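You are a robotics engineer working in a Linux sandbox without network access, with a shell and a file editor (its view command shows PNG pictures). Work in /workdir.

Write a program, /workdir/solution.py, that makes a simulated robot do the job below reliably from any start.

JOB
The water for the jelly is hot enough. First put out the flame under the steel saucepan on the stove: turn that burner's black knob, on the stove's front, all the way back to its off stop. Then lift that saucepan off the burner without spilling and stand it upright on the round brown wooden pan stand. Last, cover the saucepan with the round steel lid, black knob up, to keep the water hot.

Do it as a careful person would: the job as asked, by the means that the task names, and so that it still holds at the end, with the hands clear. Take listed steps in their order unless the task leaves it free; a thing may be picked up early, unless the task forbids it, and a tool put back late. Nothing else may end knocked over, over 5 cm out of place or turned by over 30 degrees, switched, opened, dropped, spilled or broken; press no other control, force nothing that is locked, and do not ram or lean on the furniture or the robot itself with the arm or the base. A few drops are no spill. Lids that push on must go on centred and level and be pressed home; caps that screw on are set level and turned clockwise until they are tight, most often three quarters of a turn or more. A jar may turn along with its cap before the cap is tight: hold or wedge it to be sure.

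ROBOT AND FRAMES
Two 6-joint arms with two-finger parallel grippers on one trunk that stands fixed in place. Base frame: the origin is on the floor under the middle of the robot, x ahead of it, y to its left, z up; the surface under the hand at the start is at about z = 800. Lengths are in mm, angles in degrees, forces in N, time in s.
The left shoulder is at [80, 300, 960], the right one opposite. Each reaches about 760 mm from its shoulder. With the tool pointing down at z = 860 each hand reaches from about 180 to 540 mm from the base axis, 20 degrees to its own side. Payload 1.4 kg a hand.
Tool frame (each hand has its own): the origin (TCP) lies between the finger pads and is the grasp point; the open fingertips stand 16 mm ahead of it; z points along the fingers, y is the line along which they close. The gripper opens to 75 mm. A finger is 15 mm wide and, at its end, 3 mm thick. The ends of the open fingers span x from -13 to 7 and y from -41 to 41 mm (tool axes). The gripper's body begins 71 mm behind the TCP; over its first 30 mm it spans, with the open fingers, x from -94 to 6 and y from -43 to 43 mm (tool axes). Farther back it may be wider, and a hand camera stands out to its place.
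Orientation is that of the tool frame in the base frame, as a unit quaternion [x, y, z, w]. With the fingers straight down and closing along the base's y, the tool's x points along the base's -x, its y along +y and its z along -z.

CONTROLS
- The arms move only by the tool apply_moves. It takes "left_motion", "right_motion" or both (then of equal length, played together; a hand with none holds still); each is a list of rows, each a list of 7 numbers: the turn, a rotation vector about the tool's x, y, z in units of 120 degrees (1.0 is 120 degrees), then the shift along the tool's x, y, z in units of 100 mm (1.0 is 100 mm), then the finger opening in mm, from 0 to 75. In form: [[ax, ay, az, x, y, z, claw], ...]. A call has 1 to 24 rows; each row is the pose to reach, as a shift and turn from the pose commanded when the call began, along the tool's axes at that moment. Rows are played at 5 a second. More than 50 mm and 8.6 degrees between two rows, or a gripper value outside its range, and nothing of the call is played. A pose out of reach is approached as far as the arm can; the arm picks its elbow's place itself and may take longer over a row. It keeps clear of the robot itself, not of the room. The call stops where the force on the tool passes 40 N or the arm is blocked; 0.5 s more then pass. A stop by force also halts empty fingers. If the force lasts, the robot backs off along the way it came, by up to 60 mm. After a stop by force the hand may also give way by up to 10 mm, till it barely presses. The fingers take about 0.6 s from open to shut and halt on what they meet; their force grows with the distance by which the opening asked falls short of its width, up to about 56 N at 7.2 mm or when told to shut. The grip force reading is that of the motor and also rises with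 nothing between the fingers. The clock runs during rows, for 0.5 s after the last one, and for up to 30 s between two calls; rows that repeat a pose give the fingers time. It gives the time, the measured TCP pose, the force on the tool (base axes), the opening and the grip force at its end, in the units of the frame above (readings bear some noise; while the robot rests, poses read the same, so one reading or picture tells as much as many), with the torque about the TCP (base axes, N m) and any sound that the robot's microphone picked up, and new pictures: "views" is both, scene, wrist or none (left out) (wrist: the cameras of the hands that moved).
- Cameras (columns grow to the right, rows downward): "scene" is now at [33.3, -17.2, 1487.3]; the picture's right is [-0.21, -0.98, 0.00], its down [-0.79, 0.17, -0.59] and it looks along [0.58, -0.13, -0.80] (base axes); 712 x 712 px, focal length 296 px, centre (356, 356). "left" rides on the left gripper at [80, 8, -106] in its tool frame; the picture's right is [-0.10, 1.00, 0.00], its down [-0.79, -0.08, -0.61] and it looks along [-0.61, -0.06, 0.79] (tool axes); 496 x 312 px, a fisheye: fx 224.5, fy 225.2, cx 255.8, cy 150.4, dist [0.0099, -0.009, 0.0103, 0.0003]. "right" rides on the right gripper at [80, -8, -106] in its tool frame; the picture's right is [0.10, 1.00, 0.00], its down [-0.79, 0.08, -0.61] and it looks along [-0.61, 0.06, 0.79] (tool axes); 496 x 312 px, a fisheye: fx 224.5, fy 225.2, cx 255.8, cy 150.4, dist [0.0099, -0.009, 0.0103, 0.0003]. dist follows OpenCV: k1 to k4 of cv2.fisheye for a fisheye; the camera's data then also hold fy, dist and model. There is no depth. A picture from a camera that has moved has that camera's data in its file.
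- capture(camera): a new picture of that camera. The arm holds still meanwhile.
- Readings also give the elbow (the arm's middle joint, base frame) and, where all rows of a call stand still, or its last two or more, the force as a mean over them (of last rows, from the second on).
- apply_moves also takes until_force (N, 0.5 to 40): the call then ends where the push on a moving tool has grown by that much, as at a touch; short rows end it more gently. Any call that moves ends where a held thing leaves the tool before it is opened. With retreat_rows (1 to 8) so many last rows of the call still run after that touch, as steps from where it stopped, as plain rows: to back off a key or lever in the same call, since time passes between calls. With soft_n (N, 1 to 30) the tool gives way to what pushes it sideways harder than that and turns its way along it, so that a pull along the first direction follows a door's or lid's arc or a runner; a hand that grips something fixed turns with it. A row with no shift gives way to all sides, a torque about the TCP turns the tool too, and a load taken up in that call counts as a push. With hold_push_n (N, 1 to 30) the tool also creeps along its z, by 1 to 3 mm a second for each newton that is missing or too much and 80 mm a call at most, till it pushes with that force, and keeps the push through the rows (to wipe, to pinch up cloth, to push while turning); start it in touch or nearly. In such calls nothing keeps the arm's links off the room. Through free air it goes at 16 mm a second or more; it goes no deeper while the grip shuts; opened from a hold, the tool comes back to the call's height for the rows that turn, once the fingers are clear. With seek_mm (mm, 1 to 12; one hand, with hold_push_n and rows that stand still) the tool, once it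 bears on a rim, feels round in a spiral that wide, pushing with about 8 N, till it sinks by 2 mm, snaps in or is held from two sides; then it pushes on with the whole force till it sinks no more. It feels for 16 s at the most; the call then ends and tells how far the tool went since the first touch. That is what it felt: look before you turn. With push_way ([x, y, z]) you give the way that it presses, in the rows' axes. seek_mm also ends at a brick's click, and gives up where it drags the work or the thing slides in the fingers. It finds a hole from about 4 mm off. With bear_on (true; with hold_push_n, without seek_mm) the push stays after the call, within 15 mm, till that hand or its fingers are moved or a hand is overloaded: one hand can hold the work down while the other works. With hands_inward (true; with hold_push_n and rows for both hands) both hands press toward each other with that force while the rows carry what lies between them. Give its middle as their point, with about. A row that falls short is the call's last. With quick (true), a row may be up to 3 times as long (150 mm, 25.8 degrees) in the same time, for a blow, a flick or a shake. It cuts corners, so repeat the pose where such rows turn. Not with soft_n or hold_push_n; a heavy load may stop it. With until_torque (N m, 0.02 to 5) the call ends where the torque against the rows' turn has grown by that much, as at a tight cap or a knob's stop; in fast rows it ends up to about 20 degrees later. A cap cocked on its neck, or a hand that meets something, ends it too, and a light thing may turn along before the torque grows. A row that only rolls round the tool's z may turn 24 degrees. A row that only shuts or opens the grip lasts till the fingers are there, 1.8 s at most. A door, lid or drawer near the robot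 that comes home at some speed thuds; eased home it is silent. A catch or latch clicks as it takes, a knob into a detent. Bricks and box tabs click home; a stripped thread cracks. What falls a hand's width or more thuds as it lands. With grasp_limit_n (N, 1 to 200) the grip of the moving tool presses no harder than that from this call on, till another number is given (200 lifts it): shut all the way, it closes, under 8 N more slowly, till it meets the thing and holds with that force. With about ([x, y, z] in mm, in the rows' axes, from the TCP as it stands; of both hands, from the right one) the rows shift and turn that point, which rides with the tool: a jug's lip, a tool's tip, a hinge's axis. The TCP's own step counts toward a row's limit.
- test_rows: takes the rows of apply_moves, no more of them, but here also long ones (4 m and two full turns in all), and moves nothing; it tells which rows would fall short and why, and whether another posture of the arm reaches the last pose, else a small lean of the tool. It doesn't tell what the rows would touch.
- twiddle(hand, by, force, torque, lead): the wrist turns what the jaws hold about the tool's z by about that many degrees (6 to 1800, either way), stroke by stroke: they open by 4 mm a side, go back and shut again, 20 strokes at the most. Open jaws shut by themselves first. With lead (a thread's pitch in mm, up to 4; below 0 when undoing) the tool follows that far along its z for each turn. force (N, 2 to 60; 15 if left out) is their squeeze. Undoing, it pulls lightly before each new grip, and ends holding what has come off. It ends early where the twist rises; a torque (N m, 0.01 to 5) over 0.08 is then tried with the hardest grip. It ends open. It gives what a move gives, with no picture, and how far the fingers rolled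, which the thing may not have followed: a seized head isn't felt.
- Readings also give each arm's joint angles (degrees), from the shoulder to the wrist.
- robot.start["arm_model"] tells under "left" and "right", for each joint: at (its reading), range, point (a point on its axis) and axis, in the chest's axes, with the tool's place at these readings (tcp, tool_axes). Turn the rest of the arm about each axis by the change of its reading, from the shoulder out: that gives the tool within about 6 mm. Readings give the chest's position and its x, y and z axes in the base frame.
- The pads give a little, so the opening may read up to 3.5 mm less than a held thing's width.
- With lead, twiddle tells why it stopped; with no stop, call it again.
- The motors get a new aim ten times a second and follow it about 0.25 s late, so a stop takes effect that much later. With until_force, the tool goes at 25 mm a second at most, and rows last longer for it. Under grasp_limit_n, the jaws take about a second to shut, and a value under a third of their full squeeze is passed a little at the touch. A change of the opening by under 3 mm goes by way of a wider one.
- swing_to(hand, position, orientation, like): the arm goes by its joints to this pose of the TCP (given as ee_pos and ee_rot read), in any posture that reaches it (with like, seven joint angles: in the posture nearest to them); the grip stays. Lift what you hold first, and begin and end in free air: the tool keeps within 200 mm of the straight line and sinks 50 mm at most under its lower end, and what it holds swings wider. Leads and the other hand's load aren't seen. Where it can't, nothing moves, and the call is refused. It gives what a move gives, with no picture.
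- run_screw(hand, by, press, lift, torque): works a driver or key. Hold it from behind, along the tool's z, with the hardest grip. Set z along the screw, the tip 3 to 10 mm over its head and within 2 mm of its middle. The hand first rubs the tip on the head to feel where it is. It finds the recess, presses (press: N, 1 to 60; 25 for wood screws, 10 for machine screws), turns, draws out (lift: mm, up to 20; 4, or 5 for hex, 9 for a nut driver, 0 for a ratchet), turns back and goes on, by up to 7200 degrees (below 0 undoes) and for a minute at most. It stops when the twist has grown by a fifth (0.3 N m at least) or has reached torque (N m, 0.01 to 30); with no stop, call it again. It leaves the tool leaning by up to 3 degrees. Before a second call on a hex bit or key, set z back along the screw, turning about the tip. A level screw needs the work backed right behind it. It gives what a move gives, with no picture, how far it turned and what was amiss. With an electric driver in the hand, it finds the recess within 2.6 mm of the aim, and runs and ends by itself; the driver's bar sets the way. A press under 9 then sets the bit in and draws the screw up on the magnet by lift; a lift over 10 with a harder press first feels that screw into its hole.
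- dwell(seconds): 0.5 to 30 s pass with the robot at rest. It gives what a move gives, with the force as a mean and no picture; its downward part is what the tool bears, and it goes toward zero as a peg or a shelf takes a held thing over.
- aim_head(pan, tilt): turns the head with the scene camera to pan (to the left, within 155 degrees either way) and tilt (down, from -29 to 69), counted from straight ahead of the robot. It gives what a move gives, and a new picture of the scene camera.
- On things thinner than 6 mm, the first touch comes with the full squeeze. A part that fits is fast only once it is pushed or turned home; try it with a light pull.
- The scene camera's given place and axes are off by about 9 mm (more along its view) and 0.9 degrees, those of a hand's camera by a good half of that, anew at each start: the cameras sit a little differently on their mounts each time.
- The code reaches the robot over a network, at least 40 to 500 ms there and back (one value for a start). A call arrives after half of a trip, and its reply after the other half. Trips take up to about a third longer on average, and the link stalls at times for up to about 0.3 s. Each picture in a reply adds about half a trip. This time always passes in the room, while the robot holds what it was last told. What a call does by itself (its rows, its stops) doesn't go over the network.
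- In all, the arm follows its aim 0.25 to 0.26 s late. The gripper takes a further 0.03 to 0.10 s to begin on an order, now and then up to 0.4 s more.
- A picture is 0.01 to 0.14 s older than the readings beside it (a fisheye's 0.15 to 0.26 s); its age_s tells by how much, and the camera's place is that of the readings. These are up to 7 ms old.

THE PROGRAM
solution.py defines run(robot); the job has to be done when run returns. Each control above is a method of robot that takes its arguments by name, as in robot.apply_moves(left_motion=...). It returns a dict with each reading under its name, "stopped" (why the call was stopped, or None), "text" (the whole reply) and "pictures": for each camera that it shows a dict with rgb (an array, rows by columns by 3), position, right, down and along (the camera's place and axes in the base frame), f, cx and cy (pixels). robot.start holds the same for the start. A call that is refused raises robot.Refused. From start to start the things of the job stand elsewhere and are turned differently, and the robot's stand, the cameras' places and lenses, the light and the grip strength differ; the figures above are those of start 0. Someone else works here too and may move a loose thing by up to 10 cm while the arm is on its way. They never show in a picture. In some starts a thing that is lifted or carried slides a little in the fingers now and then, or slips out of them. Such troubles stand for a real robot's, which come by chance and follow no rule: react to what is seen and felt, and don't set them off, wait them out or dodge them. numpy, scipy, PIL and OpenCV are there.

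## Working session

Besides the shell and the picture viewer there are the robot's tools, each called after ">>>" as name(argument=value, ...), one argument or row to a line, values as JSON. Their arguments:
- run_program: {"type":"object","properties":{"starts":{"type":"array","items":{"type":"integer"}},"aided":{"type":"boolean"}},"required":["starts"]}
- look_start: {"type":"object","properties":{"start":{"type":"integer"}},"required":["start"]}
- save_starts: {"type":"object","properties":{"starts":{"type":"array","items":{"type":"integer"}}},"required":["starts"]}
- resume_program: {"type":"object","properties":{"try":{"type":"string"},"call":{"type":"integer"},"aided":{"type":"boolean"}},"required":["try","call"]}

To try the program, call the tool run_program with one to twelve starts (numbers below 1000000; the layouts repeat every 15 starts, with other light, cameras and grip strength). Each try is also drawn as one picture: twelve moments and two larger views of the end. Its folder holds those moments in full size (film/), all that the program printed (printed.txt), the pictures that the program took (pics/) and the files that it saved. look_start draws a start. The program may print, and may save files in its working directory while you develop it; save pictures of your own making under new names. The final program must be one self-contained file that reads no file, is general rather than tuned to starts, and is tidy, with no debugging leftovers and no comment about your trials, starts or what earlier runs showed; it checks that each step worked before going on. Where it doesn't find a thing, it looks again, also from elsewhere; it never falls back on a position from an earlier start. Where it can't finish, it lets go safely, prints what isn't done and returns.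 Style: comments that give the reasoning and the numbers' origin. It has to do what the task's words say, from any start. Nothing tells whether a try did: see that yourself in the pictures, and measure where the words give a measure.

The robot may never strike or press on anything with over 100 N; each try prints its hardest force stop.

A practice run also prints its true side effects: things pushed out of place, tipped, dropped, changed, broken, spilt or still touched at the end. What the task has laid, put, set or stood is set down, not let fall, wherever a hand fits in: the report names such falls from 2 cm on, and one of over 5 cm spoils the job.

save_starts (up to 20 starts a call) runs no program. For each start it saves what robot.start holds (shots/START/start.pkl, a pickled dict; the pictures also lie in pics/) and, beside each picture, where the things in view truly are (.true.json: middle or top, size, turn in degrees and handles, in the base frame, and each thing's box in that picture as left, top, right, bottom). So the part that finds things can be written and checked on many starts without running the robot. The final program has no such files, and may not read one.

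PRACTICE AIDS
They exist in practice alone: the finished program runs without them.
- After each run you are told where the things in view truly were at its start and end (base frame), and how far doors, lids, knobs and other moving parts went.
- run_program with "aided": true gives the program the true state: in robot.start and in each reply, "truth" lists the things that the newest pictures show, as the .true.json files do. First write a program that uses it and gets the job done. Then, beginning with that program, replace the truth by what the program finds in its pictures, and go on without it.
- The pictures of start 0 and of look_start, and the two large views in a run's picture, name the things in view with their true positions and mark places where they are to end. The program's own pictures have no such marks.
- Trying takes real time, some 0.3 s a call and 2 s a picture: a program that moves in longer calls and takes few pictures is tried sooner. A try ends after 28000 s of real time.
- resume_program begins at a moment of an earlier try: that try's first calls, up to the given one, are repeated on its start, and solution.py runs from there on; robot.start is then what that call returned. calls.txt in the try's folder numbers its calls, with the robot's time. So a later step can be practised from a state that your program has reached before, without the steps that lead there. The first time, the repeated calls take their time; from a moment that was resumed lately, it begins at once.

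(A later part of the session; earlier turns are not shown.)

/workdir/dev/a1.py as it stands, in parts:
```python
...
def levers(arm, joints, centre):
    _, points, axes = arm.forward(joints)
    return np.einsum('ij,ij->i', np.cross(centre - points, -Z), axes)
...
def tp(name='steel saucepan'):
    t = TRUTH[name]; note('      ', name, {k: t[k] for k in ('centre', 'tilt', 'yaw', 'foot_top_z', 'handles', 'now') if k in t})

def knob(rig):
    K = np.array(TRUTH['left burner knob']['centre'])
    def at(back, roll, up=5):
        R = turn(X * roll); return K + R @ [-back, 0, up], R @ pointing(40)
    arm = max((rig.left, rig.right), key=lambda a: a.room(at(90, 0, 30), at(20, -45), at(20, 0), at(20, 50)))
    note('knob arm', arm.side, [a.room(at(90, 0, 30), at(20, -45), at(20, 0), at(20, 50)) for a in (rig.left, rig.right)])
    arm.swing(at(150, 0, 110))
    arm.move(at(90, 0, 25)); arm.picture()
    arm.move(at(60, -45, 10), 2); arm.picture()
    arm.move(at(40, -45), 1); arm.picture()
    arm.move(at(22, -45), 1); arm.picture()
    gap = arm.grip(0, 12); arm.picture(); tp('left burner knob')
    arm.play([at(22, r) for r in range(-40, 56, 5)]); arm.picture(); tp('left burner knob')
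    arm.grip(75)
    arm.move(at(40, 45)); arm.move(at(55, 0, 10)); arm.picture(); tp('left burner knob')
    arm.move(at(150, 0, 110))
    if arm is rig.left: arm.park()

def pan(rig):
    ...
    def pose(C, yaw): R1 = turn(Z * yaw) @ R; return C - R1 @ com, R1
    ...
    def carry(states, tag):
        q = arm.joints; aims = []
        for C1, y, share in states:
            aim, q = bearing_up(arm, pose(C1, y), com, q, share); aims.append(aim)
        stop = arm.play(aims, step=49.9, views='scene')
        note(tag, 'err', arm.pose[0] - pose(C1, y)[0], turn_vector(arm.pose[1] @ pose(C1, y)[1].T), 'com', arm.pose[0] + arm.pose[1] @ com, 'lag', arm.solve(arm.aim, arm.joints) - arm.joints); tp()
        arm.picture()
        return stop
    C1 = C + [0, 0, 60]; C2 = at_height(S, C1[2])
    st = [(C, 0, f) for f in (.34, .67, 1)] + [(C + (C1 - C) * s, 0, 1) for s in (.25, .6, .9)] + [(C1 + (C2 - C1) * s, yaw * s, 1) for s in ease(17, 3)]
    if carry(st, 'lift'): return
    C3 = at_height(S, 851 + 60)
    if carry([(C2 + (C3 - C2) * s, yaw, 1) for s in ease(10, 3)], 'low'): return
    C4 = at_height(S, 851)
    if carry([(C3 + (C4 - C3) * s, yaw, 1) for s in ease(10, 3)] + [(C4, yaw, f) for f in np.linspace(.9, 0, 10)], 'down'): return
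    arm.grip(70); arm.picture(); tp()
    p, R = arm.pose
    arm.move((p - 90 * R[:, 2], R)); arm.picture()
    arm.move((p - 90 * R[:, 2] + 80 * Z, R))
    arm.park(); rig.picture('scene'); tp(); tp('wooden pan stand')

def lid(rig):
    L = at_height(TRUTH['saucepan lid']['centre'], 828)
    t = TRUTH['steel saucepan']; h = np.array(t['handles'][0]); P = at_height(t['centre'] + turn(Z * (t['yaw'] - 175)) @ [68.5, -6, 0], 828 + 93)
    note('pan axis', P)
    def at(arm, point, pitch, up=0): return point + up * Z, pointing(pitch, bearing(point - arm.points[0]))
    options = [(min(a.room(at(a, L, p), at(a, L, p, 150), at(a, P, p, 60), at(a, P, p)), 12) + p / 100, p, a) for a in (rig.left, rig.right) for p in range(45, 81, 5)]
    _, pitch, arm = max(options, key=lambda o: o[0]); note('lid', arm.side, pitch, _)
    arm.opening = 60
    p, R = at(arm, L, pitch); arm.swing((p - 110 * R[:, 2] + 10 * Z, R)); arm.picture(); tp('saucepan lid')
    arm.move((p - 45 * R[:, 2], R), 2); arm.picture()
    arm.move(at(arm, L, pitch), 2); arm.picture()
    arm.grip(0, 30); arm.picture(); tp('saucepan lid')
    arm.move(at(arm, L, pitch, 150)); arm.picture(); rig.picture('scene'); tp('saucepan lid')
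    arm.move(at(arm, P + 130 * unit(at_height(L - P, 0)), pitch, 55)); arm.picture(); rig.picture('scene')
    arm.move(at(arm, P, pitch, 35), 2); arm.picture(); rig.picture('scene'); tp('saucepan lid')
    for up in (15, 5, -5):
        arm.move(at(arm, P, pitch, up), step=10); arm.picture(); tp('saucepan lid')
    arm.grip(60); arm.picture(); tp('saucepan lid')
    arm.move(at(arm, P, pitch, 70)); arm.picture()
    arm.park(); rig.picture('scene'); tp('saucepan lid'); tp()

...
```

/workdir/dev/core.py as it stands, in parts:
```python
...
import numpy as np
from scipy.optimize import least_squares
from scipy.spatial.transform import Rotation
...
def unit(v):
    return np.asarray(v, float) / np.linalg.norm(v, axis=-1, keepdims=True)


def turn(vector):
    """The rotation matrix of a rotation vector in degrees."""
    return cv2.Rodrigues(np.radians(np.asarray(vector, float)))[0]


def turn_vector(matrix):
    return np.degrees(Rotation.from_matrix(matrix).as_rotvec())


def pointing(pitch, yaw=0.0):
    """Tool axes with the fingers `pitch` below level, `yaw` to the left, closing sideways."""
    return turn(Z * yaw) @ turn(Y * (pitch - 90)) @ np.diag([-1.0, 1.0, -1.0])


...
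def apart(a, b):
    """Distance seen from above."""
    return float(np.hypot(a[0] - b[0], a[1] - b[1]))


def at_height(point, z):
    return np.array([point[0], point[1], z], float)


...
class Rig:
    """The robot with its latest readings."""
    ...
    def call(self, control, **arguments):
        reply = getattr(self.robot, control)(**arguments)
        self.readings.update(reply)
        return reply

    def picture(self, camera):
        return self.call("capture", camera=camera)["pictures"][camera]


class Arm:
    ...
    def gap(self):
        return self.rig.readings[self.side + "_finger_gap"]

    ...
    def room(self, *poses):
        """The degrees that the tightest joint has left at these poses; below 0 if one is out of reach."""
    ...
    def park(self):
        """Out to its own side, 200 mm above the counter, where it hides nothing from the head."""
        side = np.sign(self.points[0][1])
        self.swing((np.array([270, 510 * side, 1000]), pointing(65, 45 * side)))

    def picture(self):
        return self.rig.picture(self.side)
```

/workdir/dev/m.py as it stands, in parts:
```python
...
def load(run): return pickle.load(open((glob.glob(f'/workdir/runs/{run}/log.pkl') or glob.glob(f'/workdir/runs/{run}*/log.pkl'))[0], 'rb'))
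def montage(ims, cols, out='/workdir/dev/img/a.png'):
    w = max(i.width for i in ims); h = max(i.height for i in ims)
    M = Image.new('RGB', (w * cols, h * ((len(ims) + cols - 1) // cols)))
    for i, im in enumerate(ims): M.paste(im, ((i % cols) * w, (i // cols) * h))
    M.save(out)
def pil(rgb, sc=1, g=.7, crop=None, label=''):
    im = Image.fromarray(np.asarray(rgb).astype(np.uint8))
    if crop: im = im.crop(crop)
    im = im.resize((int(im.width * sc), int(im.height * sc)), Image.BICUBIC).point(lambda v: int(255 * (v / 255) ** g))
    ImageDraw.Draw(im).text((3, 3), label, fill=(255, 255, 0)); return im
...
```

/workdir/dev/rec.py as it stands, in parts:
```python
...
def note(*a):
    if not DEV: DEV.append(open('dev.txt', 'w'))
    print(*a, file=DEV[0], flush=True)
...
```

View /workdir/dev/img/a.png

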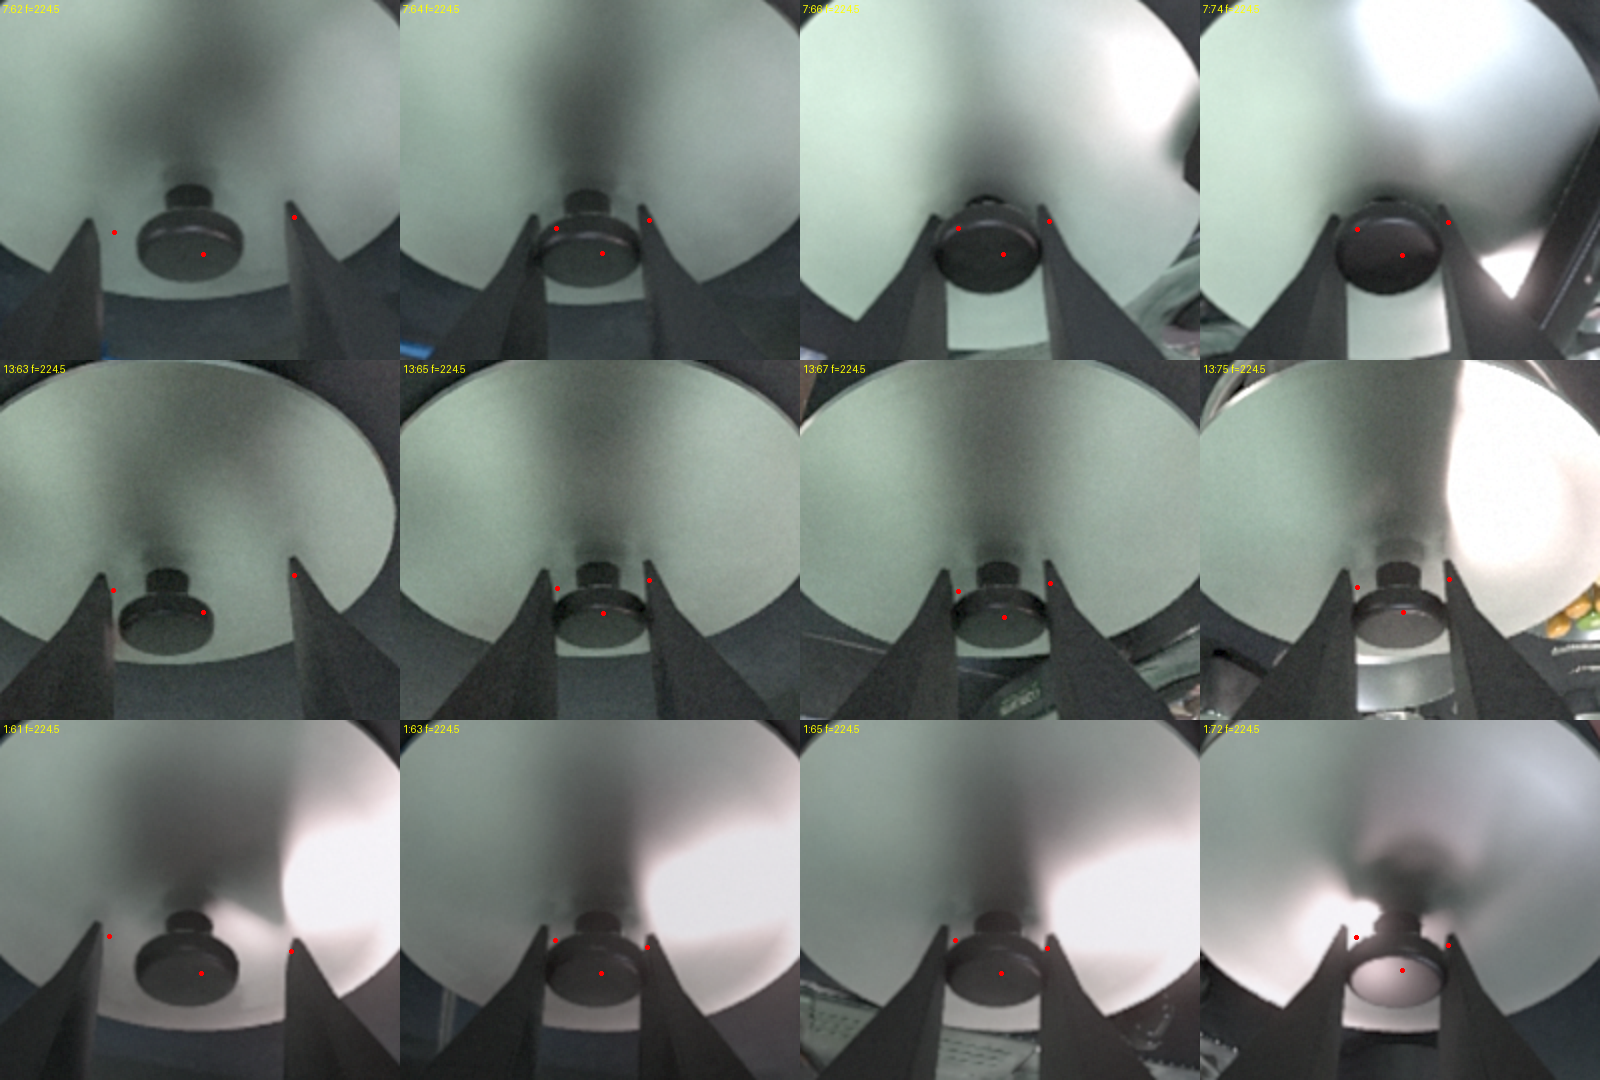

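```bash
cd /workdir/dev; python3 - <<'E'
s=open('a1.py').read()
a=s.index("    C4 = at_height(S, 851)"); b=s.index("def lid(rig)")
s=s[:a]+'''    d = -2 if S[0] > 430 else 1.5
    for k in range(1, 16):
        if carry([(C3, yaw + d * (k - 1 + f), 1) for f in (.25, .5, .75, 1, 1, 1)], 'probe'): return
        note('   lever', levers(arm, arm.joints, arm.pose[0] + arm.pose[1] @ com), 'tcp lag', np.linalg.norm(arm.aim[0] - arm.pose[0]), np.linalg.norm(turn_vector(arm.aim[1] @ arm.pose[1].T)))

def run(robot):
    rig = Rig(robot)
    rig.left.park(); rig.right.park()
    rig.call('aim_head', pan=0, tilt=52)
    pan(rig)
'''
s=s.replace(", views='scene')",")").replace("; tp()\n        arm.picture()","").replace("; arm.picture()","")
open('a2.py','w').write(s)
E
cat core.py a2.py rec.py > ../solution.py
cat > t8.py <<'E'
exec(open('core.py').read())
import pickle
class R: start=pickle.load(open('../shots/0/start.pkl','rb'))
rig=Rig(R)
for K in [(579,-97),(579,3),(629,-147),(579,53),(529,53),(579,-197),(629,-247)]:
    K=np.array([*K,856.])
    for pitch in (40,33):
      for arm in (rig.left,rig.right):
        def at(back, roll, up=5):
            R = turn(X * roll); return K + R @ [-back, 0, up], R @ pointing(pitch)
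        print(K[:2],pitch,arm.side[0],' '.join(f'{int(arm.room(at(12,0),at(12,r),at(60,r))):3d}' for r in range(-75,76,15)))
E
python3 t8.py
```

```text
[579. -97.] 40 l  26  29  29  29  29  29  -1  -1  -1  -1  -1
[579. -97.] 40 r  10  19  30  41  53  65  60  54  49  34  14
[579. -97.] 33 l  23  39  48  48  48  48  -1  -1  -1  -1  -1
[579. -97.] 33 r  14  21  30  40  51  60  54  49  40  25   8
[579.   3.] 40 l  18  36  54  61  61  58  47  37  -1  -1  -1
[579.   3.] 40 r  -1  -1  -1  37  47  58  60  60  54  37  18
[579.   3.] 33 l  13  30  45  57  57  54  44  35  25  16   8
[579.   3.] 33 r   8  16  25  34  44  54  57  57  46  30  14
[ 629. -147.] 40 l  -1  -1  -1  -1  -1  -1  -1  -1  -1  -1  -1
[ 629. -147.] 40 r  16  24  35  47  59  72  68  64  57  42  23
[ 629. -147.] 33 l  -1  -1  -1  -1  -1  -1  -1  -1  -1  -1  -1
[ 629. -147.] 33 r  21  28  37  47  58  66  61  57  46  32  17
[579.  53.] 40 l  15  34  51  59  64  62  50  39  28  18   8
[579.  53.] 40 r  -1  -1  -1  -1  27  55  55  55  55  40  22
[579.  53.] 33 l  10  27  42  54  60  58  48  37  28  19  11
[579.  53.] 33 r  -1  -1  -1  26  41  51  53  53  50  34  18
[529.  53.] 40 l   6  27  41  47  54  59  48  37  26  17   7
[529.  53.] 40 r  -1  -1  -1  23  43  52  55  55  53  34  14
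[529.  53.] 33 l   1  19  36  42  49  55  44  35  25  16   8
[529.  53.] 33 r  -1  -1  22  30  39  47  50  50  45  28  11
[ 579. -197.] 40 l  -1  -1  -1  -1  -1  -1  -1  -1  -1  -1  -1
[ 579. -197.] 40 r  17  26  37  49  59  55  52  49  46  37  17
[ 579. -197.] 33 l  -1  -1  -1  -1  -1  -1  -1  -1  -1  -1  -1
[ 579. -197.] 33 r  23  30  39  50  51  48  45  42  40  26   9
[ 629. -247.] 40 l  -1  -1  -1  -1  -1  -1  -1  -1  -1  -1  -1
[ 629. -247.] 40 r  25  33  43  55  67  66  64  62  55  44  29
[ 629. -247.] 33 l  -1  -1  -1  -1  -1  -1  -1  -1  -1  -1  -1
[ 629. -247.] 33 r  30  38  47  57  60  58  57  55  49  36  20
```

>>> run_program(
  starts=[13,10],
  aided=true,
)

```text
start 13: the program ran to its end; ended at 42 s after 25 calls; force stops 0; side effects: saucepan is still touched; picture: runs/012_start13/film.png
truly, at the start (base frame, mm): left burner knob middle [629.0, -247.0, 856.0], turned to 90.0 degrees (shut 0.0, open 140.0); steel saucepan middle [747.0, -244.0, 970.0], turned 175.0 degrees; wooden pan stand middle [444.0, 198.0, 807.0], turned -106.0 degrees; saucepan lid middle [401.0, -92.0, 816.0], turned 141.0 degrees; blue measuring spoon middle [494.0, -329.0, 808.0], turned 7.0 degrees; banana slice middle [642.0, 313.0, 818.0], turned -84.0 degrees; banana slice middle [643.0, 311.0, 809.0], turned -76.0 degrees; banana slice middle [646.0, 268.0, 818.0], turned -41.0 degrees; banana slice middle [652.0, 347.0, 818.0], turned 30.0 degrees; banana slice middle [677.0, 293.0, 816.0], turned -34.0 degrees; spoilt banana slice middle [684.0, 240.0, 809.0], turned 96.0 degrees; kiwi slice middle [693.0, 342.0, 813.0], turned 170.0 degrees; mango cube middle [704.0, 263.0, 825.0], turned -153.0 degrees; mango cube middle [708.0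, 290.0, 826.0], turned 87.0 degrees; mango cube middle [704.0, 261.0, 812.0], turned -151.0 degrees; steel plate of cut fruit middle [705.0, 305.0, 809.0], turned -90.0 degrees
truly, at the end (base frame, mm): left burner knob middle [629.0, -247.0, 856.0], turned to 90.0 degrees (shut 0.0, open 140.0); steel saucepan middle [422.0, 125.0, 882.0], turned -114.0 degrees; wooden pan stand middle [444.0, 198.0, 806.0], turned -106.0 degrees; saucepan lid middle [401.0, -92.0, 816.0], turned 141.0 degrees; round cake mould middle [695.0, 65.0, 829.0], turned -90.0 degrees; banana slice middle [646.0, 268.0, 818.0], turned -41.0 degrees; spoilt banana slice middle [684.0, 240.0, 809.0], turned 96.0 degrees; banana slice middle [642.0, 313.0, 818.0], turned -84.0 degrees; banana slice middle [643.0, 311.0, 809.0], turned -76.0 degrees; banana slice middle [677.0, 293.0, 816.0], turned -34.0 degrees; mango cube middle [704.0, 263.0, 825.0], turned -153.0 degrees; mango cube middle [704.0, 261.0, 812.0], turned -151.0 degrees; green grape middle [632.0, 543.0, 812.0], turned -24.0 degrees; black grape middle [637.0, 520.0, 812.0], turned -111.0 degrees; mango cube middle [732.0, 241.0, 827.0], turned -113.0 degrees; blue measuring spoon middle [494.0, -329.0, 808.0], turned 7.0 degrees
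truly, parts that move: left burner knob turns from 0 (shut) to 140 (open) degrees: 90 at the start, 90 to 90 on the way, 90 at the end; right burner knob turns from 0 (shut) to 140 (open) degrees: 0 at the start, 0 to 0 on the way, 0 at the end

start 10: the program crashed; ended at 44 s after 24 calls; force stops 0; side effects: saucepan is still touched; picture: runs/012_start10/film.png
truly, at the start (base frame, mm): left burner knob middle [579.0, 3.0, 856.0], turned to 90.0 degrees (shut 0.0, open 140.0); steel saucepan middle [697.0, 6.0, 970.0], turned 175.0 degrees; wooden pan stand middle [349.0, 198.0, 807.0], turned -13.0 degrees; saucepan lid middle [470.0, -107.0, 816.0], turned 134.0 degrees; blue measuring spoon middle [444.0, -276.0, 808.0], turned 7.0 degrees; right burner knob middle [579.0, -352.0, 856.0], turned to 0.0 degrees (shut 0.0, open 140.0); round cake mould middle [645.0, 315.0, 829.0], turned -90.0 degrees; banana slice middle [596.0, 518.0, 818.0], turned -41.0 degrees; banana slice middle [596.0, 519.0, 809.0], turned -35.0 degrees; banana slice middle [592.0, 563.0, 818.0], turned -84.0 degrees; banana slice middle [593.0, 561.0, 809.0], turned -76.0 degrees; banana slice middle [627.0, 543.0, 816.0], turned -34.0 degrees; banana slice middle [623.0, 545.0, 808.0], turned -27.0 degrees; mango cube middle [658.0, 540.0, 826.0], turned 87.0 degrees; drip tray middle [757.0, -351.0, 884.0], turned -90.0 degrees; burner head middle [757.0, -351.0, 884.0], turned -90.0 degrees
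truly, at the end (base frame, mm): left burner knob middle [579.0, 3.0, 856.0], turned to 90.0 degrees (shut 0.0, open 140.0); steel saucepan middle [371.0, 134.0, 920.0], turned -71.0 degrees; wooden pan stand middle [349.0, 198.0, 807.0], turned -13.0 degrees; saucepan lid middle [470.0, -107.0, 816.0], turned 134.0 degrees; blue measuring spoon middle [444.0, -276.0, 808.0], turned 7.0 degrees; banana slice middle [596.0, 518.0, 818.0], turned -41.0 degrees; banana slice middle [592.0, 563.0, 818.0], turned -84.0 degrees; pan support middle [758.0, 4.0, 901.0], turned -90.0 degrees; burner head middle [758.0, 4.0, 884.0], turned -90.0 degrees; drip tray middle [758.0, 4.0, 884.0], turned -90.0 degrees; banana slice middle [596.0, 519.0, 809.0], turned -35.0 degrees; banana slice middle [593.0, 561.0, 809.0], turned -76.0 degrees; banana slice middle [602.0, 597.0, 818.0], turned 30.0 degrees; banana slice middle [602.0, 597.0, 809.0], turned 21.0 degrees; round cake mould middle [645.0, 315.0, 829.0], turned -90.0 degrees; banana slice middle [627.0, 543.0, 816.0], turned -34.0 degrees
truly, parts that move: left burner knob turns from 0 (shut) to 140 (open) degrees: 90 at the start, 90 to 90 on the way, 90 at the end; right burner knob turns from 0 (shut) to 140 (open) degrees: 0 at the start, 0 to 0 on the way, 0 at the end
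Traceback (most recent call last):
  File "solution.py", line 308, in run
    try: _run(Rec(robot))
         ~~~~^^^^^^^^^^^^
  File "solution.py", line 272, in run
    pan(rig)
    ~~~^^^^^
  File "solution.py", line 265, in pan
    if carry([(C3, yaw + d * (k - 1 + f), 1) for f in (.25, .5, .75, 1, 1, 1)], 'probe'): return
       ~~~~~^^^^^^^^^^^^^^^^^^^^^^^^^^^^^^^^^^^^^^^^^^^^^^^^^^^^^^^^^^^^^^^^^^^^^^^^^^^^
  File "solution.py", line 256, in carry
    note(tag, 'err', arm.pose[0] - pose(C1, y)[0], turn_vector(arm.pose[1] @ pose(C1, y)[1].T), 'com', arm.pose[0] + arm.pose[1] @ com, 'lag', arm.solve(arm.aim, arm.joints) - arm.joints)
                                                                                                                                               ~~~~~~~~~~~~~~~~~~~~~~~~~~~~~~~^~~~~~~~~~~~
TypeError: unsupported operand type(s) for -: 'NoneType' and 'float'
```

```bash
cd /workdir; for s in 13 10; do echo == $s; grep "err\|lever\|STOP" runs/012_start$s/dev.txt | cut -c1-170; done
```

```text
== 13
lift err [ 4.8 -3.4 -3.8] [-2.   0.7 -3. ] com [ 455.6  191.6 1000.8] lag [ 0.4 -2.3 -3.1 -7.2 -7.9  1.3]
low err [ 6.4 -0.7  1.4] [-2.   0.3 -2.8] com [457.4 194.4 907.3] lag [ 0.1 -2.2 -2.1 -7.7 -8.1  1.3]
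probe err [ 7.  -1.6 -9.2] [-1.8  1.1 -1.8] com [454.4 193.8 896.9] lag [ 0.3 -4.  -1.6 -8.2 -6.4  1.7]
   lever [  0.  540.5 387.6 174.2 139.2 -34.1] tcp lag 64.04401898099313 13.848543788666621
probe err [  7.1  -0.9 -13.7] [-2.3  1.3 -2. ] com [454.6 193.6 890.8] lag [ 0.2 -4.4 -1.5 -9.3 -6.3  2.3]
   lever [  0.  543.7 396.  187.7 131.  -34. ] tcp lag 70.12580306044812 14.846722113210275
probe err [  7.   -1.4 -13.1] [-1.9  1.4 -1.8] com [453.8 193.5 892.3] lag [ 0.2 -4.6 -1.7 -9.5 -5.5  1.9]
   lever [  0.  545.4 403.5 200.3 120.5 -33.7] tcp lag 71.62979670403664 15.234353074462968
probe err [  6.6  -1.7 -12.1] [-1.8  1.3 -1.8] com [453.6 193.3 893.7] lag [ 0.3 -4.4 -1.9 -9.8 -5.2  1.7]
   lever [  0.  548.  413.6 214.4 109.6 -34.7] tcp lag 73.08478855289384 15.697292115794342
probe err [  6.5  -1.7 -13.1] [-2.   1.3 -1.7] com [453.2 193.  892.2] lag [  0.2  -4.5  -1.9 -10.6  -4.9   2.1]
   lever [  0.  551.3 422.9 227.8 101.7 -33.9] tcp lag 76.90682477046066 16.350239681367537
probe err [  6.5  -1.1 -12.2] [-1.8  1.4 -1.4] com [452.4 193.8 893.4] lag [  0.2  -4.6  -1.7 -11.5  -4.3   2. ]
   lever [  0.  554.6 431.9 239.9  94.4 -34. ] tcp lag 79.12924831337665 16.934049377634086
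probe err [  6.7  -1.6 -11.7] [-1.9  1.  -1.5] com [453.2 193.  893.7] lag [  0.3  -4.5  -1.7 -12.2  -4.1   2.2]
   lever [  0.  558.5 442.4 253.5  86.6 -34.1] tcp lag 82.14132243726239 17.4716410617035
probe err [  6.7  -1.  -10.7] [-1.7  1.3 -1.2] com [452.3 193.9 895.1] lag [  0.3  -4.7  -1.7 -12.6  -3.5   1.8]
   lever [  0.  562.5 451.3 266.   79.2 -33.9] tcp lag 84.82337060619481 18.172264080739065
probe err [  5.4  -1.6 -11.2] [-1.7  1.1 -1.4] com [451.4 193.  894.6] lag [  0.3  -4.3  -2.3 -12.8  -3.7   2. ]
   lever [  0.  565.8 461.8 280.1  71.6 -35. ] tcp lag 89.29529204451794 18.80789140699416
probe err [  4.9  -0.7 -10.6] [-1.8  0.8 -1. ] com [450.3 194.2 895.3] lag [  0.1  -4.3  -2.1 -14.   -3.2   2.2]
   lever [  0.  570.5 472.1 292.3  66.1 -33.9] tcp lag 92.7764747504505 19.297885750090746
 25 t=41.8 pan>carry apply_moves r6 p=[381.9, 54.5, 937.5] gap=14.1 F=[-0.1, 0.7, -1.3] STOP stopped in row 6 (right hand): the arm was blocked; the commanded pose is now
probe err [  1.6  -7.3 -38.7] [-6.   5.4 -2. ] com [443.  180.7 852.7] lag [-0.  0. -0.  0.  0. -0.]
== 10
lift err [ 3.8 -1.8 -5.1] [-2.3  0.5 -2.8] com [359.4 193.9 999. ] lag [ 0.2 -2.  -2.8 -6.9 -8.3  1.3]
low err [ 6.9 -0.1 -1. ] [-2.1 -0.  -2.8] com [363.2 195.8 904.6] lag [ 0.1 -2.  -1.8 -7.3 -8.5  1.5]
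probe err [ 4.7  0.5 -5.2] [-2.2  0.1 -2.8] com [360.9 196.4 900.2] lag [-0.  -2.2 -2.6 -5.6 -9.1  1. ]
   lever [  0.  477.2 354.4 148.  167.6 -33.7] tcp lag 51.02619255129794 13.137504696297468
probe err [ 3.2  0.7 -6.5] [-2.6 -0.1 -2.5] com [358.8 196.3 897.6] lag [-0.2 -2.  -2.5 -6.5 -9.9  2. ]
   lever [  0.  474.7 346.7 135.8 182.2 -33.4] tcp lag 52.49236047062394 13.287459178924209
probe err [ 2.5  1.9 -5.6] [-2.3 -0.2 -2.6] com [358.5 198.  899.4] lag [ -0.3  -2.1  -2.8  -4.5 -10.4   0.9]
   lever [  0.  474.7 340.3 126.3 190.  -33.3] tcp lag 52.34223178995456 13.236444472170069
probe err [ 2.2  0.8 -5.2] [-2.3 -0.7 -2.4] com [358.2 197.1 899.6] lag [ -0.2  -1.8  -2.9  -4.1 -11.    1.3]
   lever [  0.  473.  333.1 114.7 202.4 -32.7] tcp lag 53.00854642926949 13.231254007982583
probe err [ 2.2  0.7 -4.8] [-2.5 -0.8 -2.6] com [358.8 196.9 899.3] lag [ -0.2  -1.5  -3.2  -3.2 -11.9   0.9]
   lever [  0.  472.3 326.6 104.  214.3 -32.9] tcp lag 54.17800459688485 13.836299208187244
probe err [ 2.4  1.5 -3.9] [-2.4 -0.8 -2.2] com [358.  197.9 900.6] lag [ -0.2  -1.8  -2.9  -2.3 -12.4   0.5]
   lever [  0.  471.5 317.5  90.5 228.4 -33.5] tcp lag 55.34863121614043 13.84506810671317
probe err [ 2.   1.8 -5.1] [-2.3 -1.  -2.4] com [358.3 198.6 899.6] lag [ -0.3  -1.5  -3.7   0.2 -13.2  -0.7]
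   lever [  0.  472.1 311.   80.7 238.3 -33.1] tcp lag 58.688164770069186 14.274149810623632
probe err [ 2.8  1.9 -3.8] [-1.9 -1.  -2.4] com [359.1 199.2 901.7] lag [ -0.1  -1.3  -4.3   2.7 -13.6  -2.4]
   lever [  0.  472.  302.6  68.4 250.7 -33.5] tcp lag 60.04132031178386 14.471942470321801
probe err [ 3.   1.5 -3.7] [-2.1 -1.2 -2.3] com [359.  198.6 901.1] lag [ -0.1  -1.   -4.4   3.4 -14.4  -2.5]
   lever [  0.  471.7 293.3  54.2 265.4 -32.9] tcp lag 62.44248284707291 15.005374247224198
```

```bash
cd /workdir/dev; cat > see.py <<'E'


# ---------------------------------------------------------------- finding outlines in pictures

class View:
    """A picture with its camera."""

    def __init__(self, picture):
        self.camera = picture
        self.axes = np.array([picture["right"], picture["down"], picture["along"]])
        self.rgb = cv2.GaussianBlur(picture["rgb"].astype(np.float32), (0, 0), 0.7)
        self.grey = self.rgb.mean(axis=2)
        # Red against blue, in per cent of the brightness, so that shade and glare change it little.
        red, _, blue = cv2.split(cv2.GaussianBlur(self.rgb, (0, 0), 0.8))
        self.warmth = 100 * (red - blue) / (red + blue + 20)

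    def project(self, points):
        camera = self.camera
        x, y, z = np.moveaxis((points - camera["position"]) @ self.axes.T, -1, 0)
        if camera.get("model") == "fisheye":
            off_axis = np.hypot(x, y) + 1e-9
            angle = np.arctan2(off_axis, z)
            scale = angle * np.polyval([*camera["dist"][::-1], 1], angle ** 2) / off_axis
        else:
            scale = 1 / z
        return np.stack([camera["cx"] + camera["f"] * x * scale,
                         camera["cy"] + camera.get("fy", camera["f"]) * y * scale], axis=-1)

    def read(self, image, pixels):
        """An image's values between its pixels; NaN outside it."""
        return map_coordinates(image, [pixels[..., 1], pixels[..., 0]], order=1, cval=np.nan)

    def at(self, image, points):
        return self.read(image, self.project(points))

    def trace(self, points, tangents):
        """Where an outline lies in the picture, and the normals to the right of its direction."""
        pixels = self.project(points)
        along = unit(self.project(points + tangents) - pixels)
        return pixels, np.stack([-along[..., 1], along[..., 0]], axis=-1)

    def contrast(self, kind, pixels, normals):
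        """How much an edge of this kind shows at these places; 1 is a plain one."""
        image, plain = (self.warmth, 5) if kind == "brown" else (self.grey, 6 if kind == "dark" else 15)
        inner, outer = self.read(image, pixels - 1.5 * normals), self.read(image, pixels + 1.5 * normals)
        if kind == "line":
            step = self.read(image, pixels) - (inner + outer) / 2 - abs(inner - outer) / 4
        elif kind == "any":
            step = abs(inner - outer)
        else:
            step = outer - inner if kind == "dark" else inner - outer
        return np.nan_to_num(step / plain)

    def search(self, kind, outline, shifts):
        """For each shift of an outline, the share of it that lies on edges of that kind."""
        points, tangents = outline
        return np.concatenate([
            np.tanh(self.contrast(kind, *self.trace(points + part[:, None], tangents))).mean(axis=1)
            for part in np.array_split(shifts, len(shifts) // 2000 + 1)])

    def fit(self, kind, outline_of, guess, spread, reaches=(4, 2.5, 1.5, 1.5)):
        """Pull outline_of(numbers) onto the edges within some pixels of it.

        `spread` tells how far each number may be from its guess. Returns the numbers and
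        the share of the outline that then lies on an edge.
        """
        numbers = guess = np.asarray(guess, float)
        for reach in reaches:
            pixels, normals = self.trace(*outline_of(numbers))
            steps = np.linspace(-reach, reach, 25)
            across = pixels[:, None] + steps[:, None] * normals[:, None]
            contrast = self.contrast(kind, across, normals[:, None])
            best = np.argmax(contrast * (1 - 0.3 * (steps / reach) ** 2), axis=1)
            each = np.arange(len(best))
            edges = across[each, best]
            weight = np.tanh(contrast[each, best].clip(0)) * (abs(steps[best]) < reach)

            def misfit(n):
                return ((self.project(outline_of(n)[0]) - edges) * normals).sum(axis=1)

            numbers = least_squares(lambda n: np.r_[weight * misfit(n), 0.5 * (n - guess) / spread],
                                    numbers, loss="cauchy", f_scale=0.7, max_nfev=15).x
        return numbers, float(np.mean(weight * (abs(misfit(numbers)) < 1)))


def circle(centre, radius, axes=np.eye(3), count=60):
    """Points and tangents of a circle round the third of `axes`, anticlockwise seen from that side."""
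    angle = np.linspace(0, 2 * np.pi, count, endpoint=False)[:, None]
    first, second = axes[:, 0], axes[:, 1]
    return (centre + radius * (np.cos(angle) * first + np.sin(angle) * second),
            np.cos(angle) * second - np.sin(angle) * first)


def grid(*spans):
    """All shifts in a box, given as (least, most, step) for x, y and z."""
    lines = [np.arange(least, most + step / 2, step) for least, most, step in spans]
    return np.stack(np.meshgrid(*lines), axis=-1).reshape(-1, 3)


def peaks(scores, places, count, distance=40):
    """The best places, each at least `distance` from a better one."""
    scores = scores.copy()
    for _ in range(count):
        place = places[np.argmax(scores)]
        yield place
        scores[np.linalg.norm(places - place, axis=1) < distance] = -np.inf
E
sed -i 's/^from scipy.optimize import least_squares/from scipy.ndimage import map_coordinates\nfrom scipy.optimize import least_squares/' core.py
cat > t9.py <<'E'
exec(open('core.py').read()); exec(open('see.py').read())
import pickle, json, time
from m import load
np.set_printoptions(precision=1, suppress=True, linewidth=200)
items=[]
for n in range(20):
    st=pickle.load(open(f'../shots/{n}/start.pkl','rb'))
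    T={t['name']:t for f in ('scene','left','right') for t in json.load(open(f'../shots/{n}/pics/000_{f}.true.json'))['things']}
    items.append((f's{n}',st['pictures']['scene'],T))
for r in ('010','011_start1','011_start3','011_start7','011_start13'):
    L=load(r); T={t['name']:t for e in (L[0],L[3]) for t in e['rep']['truth']}
    items.append((r[-3:],L[3]['rep']['pictures']['scene'],T))
for name,p,T in items:
    v=View(p); t0=time.time(); out=name+' '
    for kind,rad,z,key,box in (('brown',72,813,'wooden pan stand',(260,620,4)),('bright',78,802,'saucepan lid',(260,620,4)),('line',71.5,992,'steel saucepan',(600,950,4))):
        sh=grid(box,(-550,550,4),(z,z,1))
        sc=v.search(kind,circle(np.zeros(3),rad,count=32),sh)
        tr=np.array(T[key]['centre'])+([68.5,-6,0] if kind=='line' else 0)
        res=[]
        for c in peaks(sc,sh,4):
            n,sup=v.fit(kind,lambda n:circle(np.r_[n[:2],z],n[2]),[*c[:2],rad],[20,20,1.5])
            res.append((sup,n))
        res.sort(key=lambda r:-r[0]); sup,n=res[0]
        oth=max([s for s,m in res if apart(m,n)>20] or [0])
        out+=f'| {kind} {sup:.2f}/{oth:.2f} e={(n[:2]-tr[:2]).round().astype(int)} r={n[2]:.1f} '
    print(out,f'{time.time()-t0:.1f}s')
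E
python3 t9.py
```

```text
s0 | brown 0.88/0.69 e=[  41 -330] r=82.8 | bright 1.00/0.38 e=[-5 -2] r=81.4 | line 0.89/0.30 e=[5 4] r=74.0  0.5s
s1 | brown 0.91/0.80 e=[  8 -11] r=74.4 | bright 1.00/0.93 e=[ 14 -13] r=80.4 | line 0.85/0.29 e=[12 -7] r=72.1  0.5s
s2 | brown 0.77/0.74 e=[-5  1] r=73.2 | bright 1.00/0.37 e=[-1  0] r=79.6 | line 0.80/0.29 e=[1 1] r=72.1  0.5s
s3 | brown 0.64/0.33 e=[-2 -1] r=72.8 | bright 1.00/0.42 e=[-1  5] r=77.5 | line 0.93/0.29 e=[-16   4] r=69.8  0.5s
s4 | brown 0.89/0.68 e=[11  4] r=74.0 | bright 0.95/0.95 e=[17  2] r=80.7 | line 0.87/0.19 e=[18  9] r=72.5  0.5s
s5 | brown 0.85/0.72 e=[-4 -3] r=74.5 | bright 1.00/0.86 e=[ 3 -8] r=81.0 | line 0.89/0.20 e=[3 5] r=72.6  0.5s
s6 | brown 0.74/0.40 e=[-4 -3] r=73.6 | bright 1.00/0.37 e=[ 3 -4] r=80.0 | line 0.83/0.29 e=[ 6 -3] r=72.5  0.5s
s7 | brown 0.74/0.53 e=[ 2 -2] r=74.7 | bright 1.00/0.48 e=[10 -7] r=81.3 | line 0.87/0.34 e=[26 -1] r=74.6  0.5s
s8 | brown 0.75/0.65 e=[ 1 -6] r=73.9 | bright 1.00/0.71 e=[ 6 -8] r=80.6 | line 0.89/0.31 e=[ 7 -4] r=72.4  0.5s
s9 | brown 0.63/0.42 e=[-12  -5] r=73.9 | bright 0.98/0.54 e=[-6 -6] r=79.7 | line 0.90/0.22 e=[-3 -3] r=72.5  0.5s
s10 | brown 0.75/0.75 e=[21 11] r=74.0 | bright 1.00/0.61 e=[32  8] r=81.5 | line 0.28/0.27 e=[-152 -478] r=70.9  0.5s
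s11 | brown 0.85/0.69 e=[ -14 -305] r=82.5 | bright 1.00/0.46 e=[ 9 -9] r=81.6 | line 0.92/0.35 e=[29 -8] r=74.8  0.5s
s12 | brown 0.78/0.73 e=[  84 -283] r=81.2 | bright 1.00/0.66 e=[ 7 20] r=79.5 | line 0.87/0.29 e=[ 8 19] r=71.7  0.5s
s13 | brown 0.74/0.43 e=[ -6 -16] r=71.3 | bright 1.00/0.38 e=[ 1 -8] r=76.9 | line 0.83/0.32 e=[-20   2] r=68.7  0.5s
s14 | brown 0.82/0.70 e=[ -42 -379] r=80.4 | bright 0.97/0.68 e=[ 5 -5] r=79.7 | line 0.85/0.29 e=[-2 -5] r=71.0  0.5s
s15 | brown 0.91/0.56 e=[  43 -311] r=79.6 | bright 1.00/0.45 e=[-2 17] r=78.5 | line 0.82/0.23 e=[-10  17] r=70.7  0.5s
s16 | brown 0.92/0.81 e=[7 2] r=74.5 | bright 1.00/0.95 e=[12  0] r=80.4 | line 0.92/0.27 e=[19  2] r=73.3  0.5s
s17 | brown 0.74/0.62 e=[6 5] r=72.3 | bright 0.98/0.43 e=[ 4 10] r=77.8 | line 0.82/0.31 e=[-13   7] r=69.1  0.5s
s18 | brown 0.66/0.34 e=[6 6] r=72.8 | bright 1.00/0.55 e=[14 12] r=79.4 | line 0.89/0.24 e=[12 16] r=72.4  0.5s
s19 | brown 0.88/0.63 e=[ -2 -22] r=73.4 | bright 0.95/0.95 e=[ 11 254] r=70.7 | line 0.89/0.24 e=[ -7 -24] r=70.6  0.5s
010 | brown 0.88/0.68 e=[  41 -334] r=82.9 | bright 1.00/0.44 e=[-5 -6] r=81.5 | line 0.88/0.38 e=[ 6 -1] r=74.2  0.5s
rt1 | brown 0.93/0.80 e=[11 -9] r=74.3 | bright 1.00/0.94 e=[ 17 -11] r=80.5 | line 0.88/0.32 e=[17 -5] r=72.7  0.5s
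rt3 | brown 0.78/0.40 e=[ 3 -5] r=72.7 | bright 1.00/0.39 e=[5 2] r=77.9 | line 0.90/0.30 e=[-8  1] r=70.4  0.5s
rt7 | brown 0.63/0.59 e=[ 3 -1] r=74.8 | bright 1.00/0.65 e=[11 -5] r=81.6 | line 0.94/0.39 e=[28  1] r=74.8  0.5s
t13 | brown 0.78/0.39 e=[ -7 -16] r=71.0 | bright 1.00/0.37 e=[ 0 -7] r=77.0 | line 0.84/0.31 e=[-21   3] r=68.8  0.5s
```

```bash
cd /workdir/dev; cat > t10.py <<'E'
exec(open('core.py').read()); exec(open('see.py').read())
import pickle, json, time
from m import *
np.set_printoptions(precision=1, suppress=True, linewidth=200)
FRONT=np.c_[-Y,Z,-X]
ims=[]
for r in ('010','011_start1','011_start3','011_start7','011_start13'):
    L=load(r); T={}
    for i,e in enumerate(L):
        for t in e['rep'].get('truth') or []: T[t['name']]=t
        if e['who']!='knob' or e['name']!='capture': continue
        side=e['kw']['camera']; p=e['rep']['pictures'][side]
        gap=[x['rep'][side+'_finger_gap'] for x in L[:i] if side+'_finger_gap' in x['rep']][-1]
        if gap<70: continue
        v=View(p); K=np.array(T['left burner knob']['centre']); t0=time.time()
        sh=K+[5,0,0]+grid((-36,36,12),(-60,60,2.5),(-40,40,2.5))
        sc=v.search('dark',circle(np.zeros(3),22.5,FRONT,32),sh)
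        res=sorted([v.fit('dark',lambda n:circle(n,22.5,FRONT),c,30,(3,2,1.5))[::-1] for c in peaks(sc,sh,3,15)],key=lambda r:-r[0])
        sup,c=res[0]; oth=max([s for s,m in res if np.linalg.norm((m-c)[1:])>8] or [0])
        a=np.radians(np.arange(-40,140.))[:,None,None]; rad=np.linspace(16.5,21,6)[:,None]
        prof=v.at(v.grey,c+rad*(-Z*np.cos(a)-Y*np.sin(a))).mean(1)
        peak=prof[12:-12]-np.maximum(prof[:-24],prof[24:]); ang=np.arange(-28,128)
        k=np.argmax(peak[:140]); sec=peak[:140][abs(ang[:140]-ang[k])>15].max()
        g=np.linspace(-45,45,180); im=v.at(v.grey,c-Y*g[None,:,None]-Z*g[:,None,None])
        if len(ims)<40: ims.append(pil(np.repeat(np.nan_to_num(im)[...,None],3,2).clip(0,255),1,.55,None,f'{r[-2:]}:{i}'))
        print(r[-3:],i,f'sup {sup:.2f}/{oth:.2f}',c-K,f'dist {np.linalg.norm(c-p["position"]):.0f} ptr {ang[k]} ({peak[k]:.0f}/{sec:.0f}) true {T["left burner knob"]["now"]} {time.time()-t0:.1f}s')
montage(ims,10)
E
python3 t10.py
```

```text
010 6 sup 0.98/0.00 [14.8  0.1  0.4] dist 243 ptr 91 (33/0) true 90.0 0.1s
010 9 sup 0.95/0.00 [7.2 6.  6. ] dist 200 ptr 93 (35/1) true 90.0 0.1s
010 12 sup 0.93/0.00 [7.2 2.6 4.9] dist 179 ptr 93 (30/1) true 90.0 0.1s
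010 15 sup 0.91/0.55 [6.  3.7 4.5] dist 161 ptr 93 (31/1) true 90.0 0.1s
010 22 sup 0.89/0.59 [ 9.7  4.1 -0.3] dist 201 ptr 34 (19/2) true 30.0 0.1s
rt1 6 sup 0.95/0.55 [16.3  0.6 -3.4] dist 245 ptr 87 (31/0) true 90.0 0.1s
rt1 10 sup 0.94/0.49 [14.9 -0.5 -3.7] dist 208 ptr 89 (42/1) true 90.0 0.1s
rt1 13 sup 0.93/0.49 [15.   1.4 -3.7] dist 188 ptr 88 (32/1) true 90.0 0.1s
rt1 16 sup 0.92/0.00 [14.8  1.4 -4.2] dist 170 ptr 88 (40/1) true 90.0 0.1s
rt1 24 sup 0.92/0.59 [15.   0.8 -2.2] dist 206 ptr 15 (18/2) true 16.1 0.1s
rt3 6 sup 0.94/0.00 [ 8.3  9.  -9. ] dist 239 ptr 89 (27/1) true 90.0 0.1s
rt3 9 sup 0.96/0.70 [ 10.4   5.8 -12.9] dist 204 ptr 91 (19/1) true 90.0 0.1s
rt3 12 sup 0.97/0.47 [ 10.    5.3 -11.8] dist 184 ptr 91 (33/1) true 90.0 0.1s
rt3 15 sup 0.95/0.00 [ 9.9  4.9 -9.9] dist 167 ptr 91 (36/1) true 90.0 0.1s
rt3 23 sup 0.92/0.62 [ 8.1  6.9 -5.3] dist 198 ptr 33 (27/1) true 32.9 0.1s
rt7 6 sup 0.98/0.65 [ 4.9 -1.2 -0.4] dist 234 ptr 90 (30/1) true 90.0 0.1s
rt7 9 sup 0.97/0.00 [ 5.1 -2.5 -0.7] dist 199 ptr 92 (19/1) true 90.0 0.1s
rt7 12 sup 0.98/0.00 [ 3.9 -3.3  0.1] dist 177 ptr 92 (17/1) true 90.0 0.1s
rt7 15 sup 1.00/0.00 [ 3.6 -3.7  0.4] dist 160 ptr 92 (13/1) true 90.0 0.1s
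rt7 23 sup 0.91/0.59 [ 3.7 -2.   0.6] dist 194 ptr 4 (26/1) true 0.4 0.1s
t13 6 sup 0.98/0.57 [-3.4  1.1  7.7] dist 226 ptr 89 (33/2) true 90.0 0.1s
t13 10 sup 0.96/0.59 [-8.5  5.6  5.5] dist 184 ptr 89 (43/1) true 90.0 0.1s
t13 13 sup 0.90/0.00 [-9.2  2.8  5.4] dist 165 ptr 88 (47/1) true 90.0 0.1s
t13 16 sup 0.88/0.44 [-9.4  2.9  5.2] dist 147 ptr 88 (41/0) true 90.0 0.1s
t13 24 sup 0.83/0.61 [-6.6  3.3  8.6] dist 184 ptr -1 (29/2) true -0.0 0.1s
```

View /workdir/dev/img/a.png

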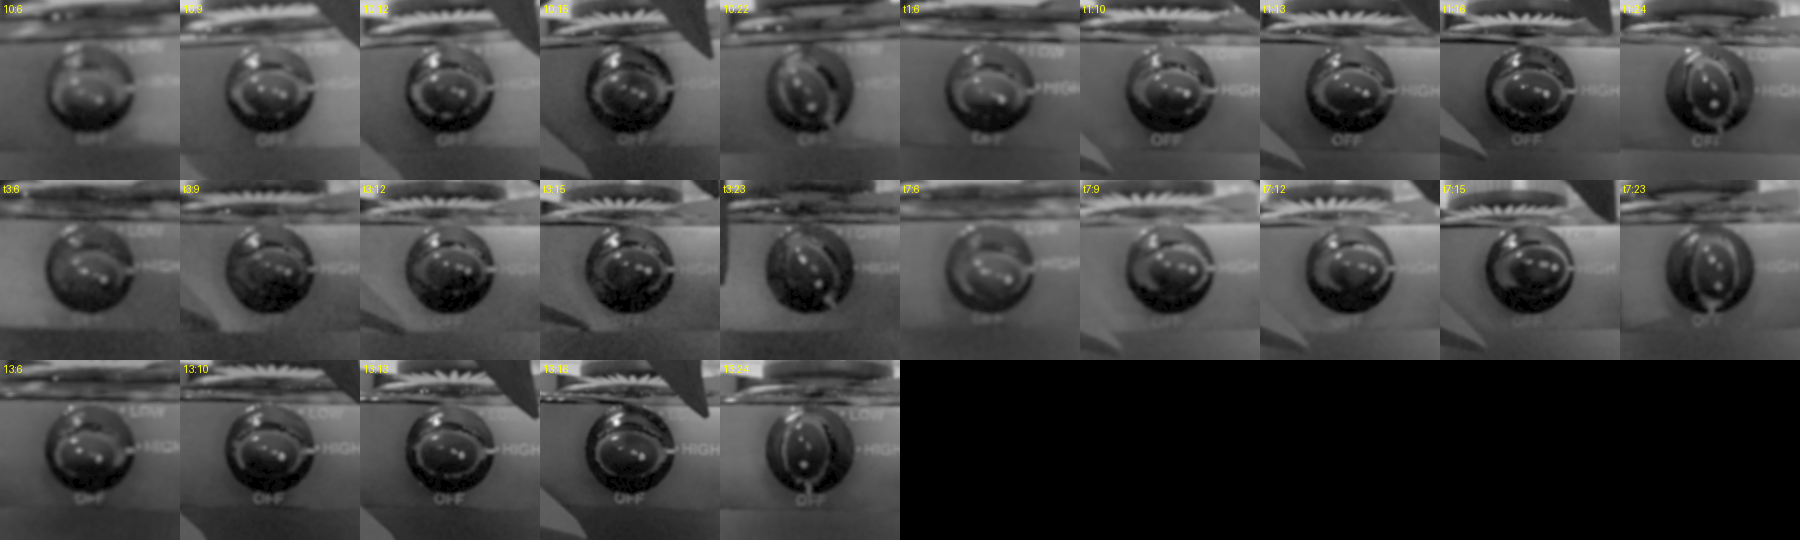

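```bash
cd /workdir/dev; cat > t11.py <<'E'
exec(open('core.py').read()); exec(open('see.py').read())
from m import *
ims=[]
for r,i in (('010',53),('011_start13',25+1),('011_start13',55),('011_start1',54),('011_start7',55),('011_start7',86)):
    L=load(r)
    while L[i]['name']!='capture' or L[i]['kw']['camera']=='scene': i+=1
    n=L[i]['kw']['camera']; p=L[i]['rep']['pictures'][n]; v=View(p)
    rr=[e['rep'] for e in L[:i+1] if n+'_ee_pos' in e['rep']][-1]
    R=Rotation.from_quat(rr[n+'_ee_rot']).as_matrix(); g=rr[n+'_finger_gap']/2
    im=pil(p['rgb'],2.6,.7,(155,100,355,240),f'{r}:{i} {n} {2*g}'); d=ImageDraw.Draw(im)
    for s in (1,-1):
        for pts,c in (([[7,g+3,16],[7,g,16],[-13,g,16],[-13,g+3,16]],'red'),([[7,g+3,16],[7,g+13,-14]],'yellow'),([[-13,g,16],[-40,g,-14]],'cyan')):
            u=(v.project(rr[n+'_ee_pos']+(np.array(pts)*[1,s,1])@R.T)+.5-[155,100])*2.6; d.line([tuple(x) for x in u],fill=c)
    ims.append(im)
montage(ims,3)
E
python3 t11.py
```

```text
Traceback (most recent call last):
  File "/workdir/dev/t11.py", line 6, in <module>
    while L[i]['name']!='capture' or L[i]['kw']['camera']=='scene': i+=1
          ~^^^
IndexError: list index out of range
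```

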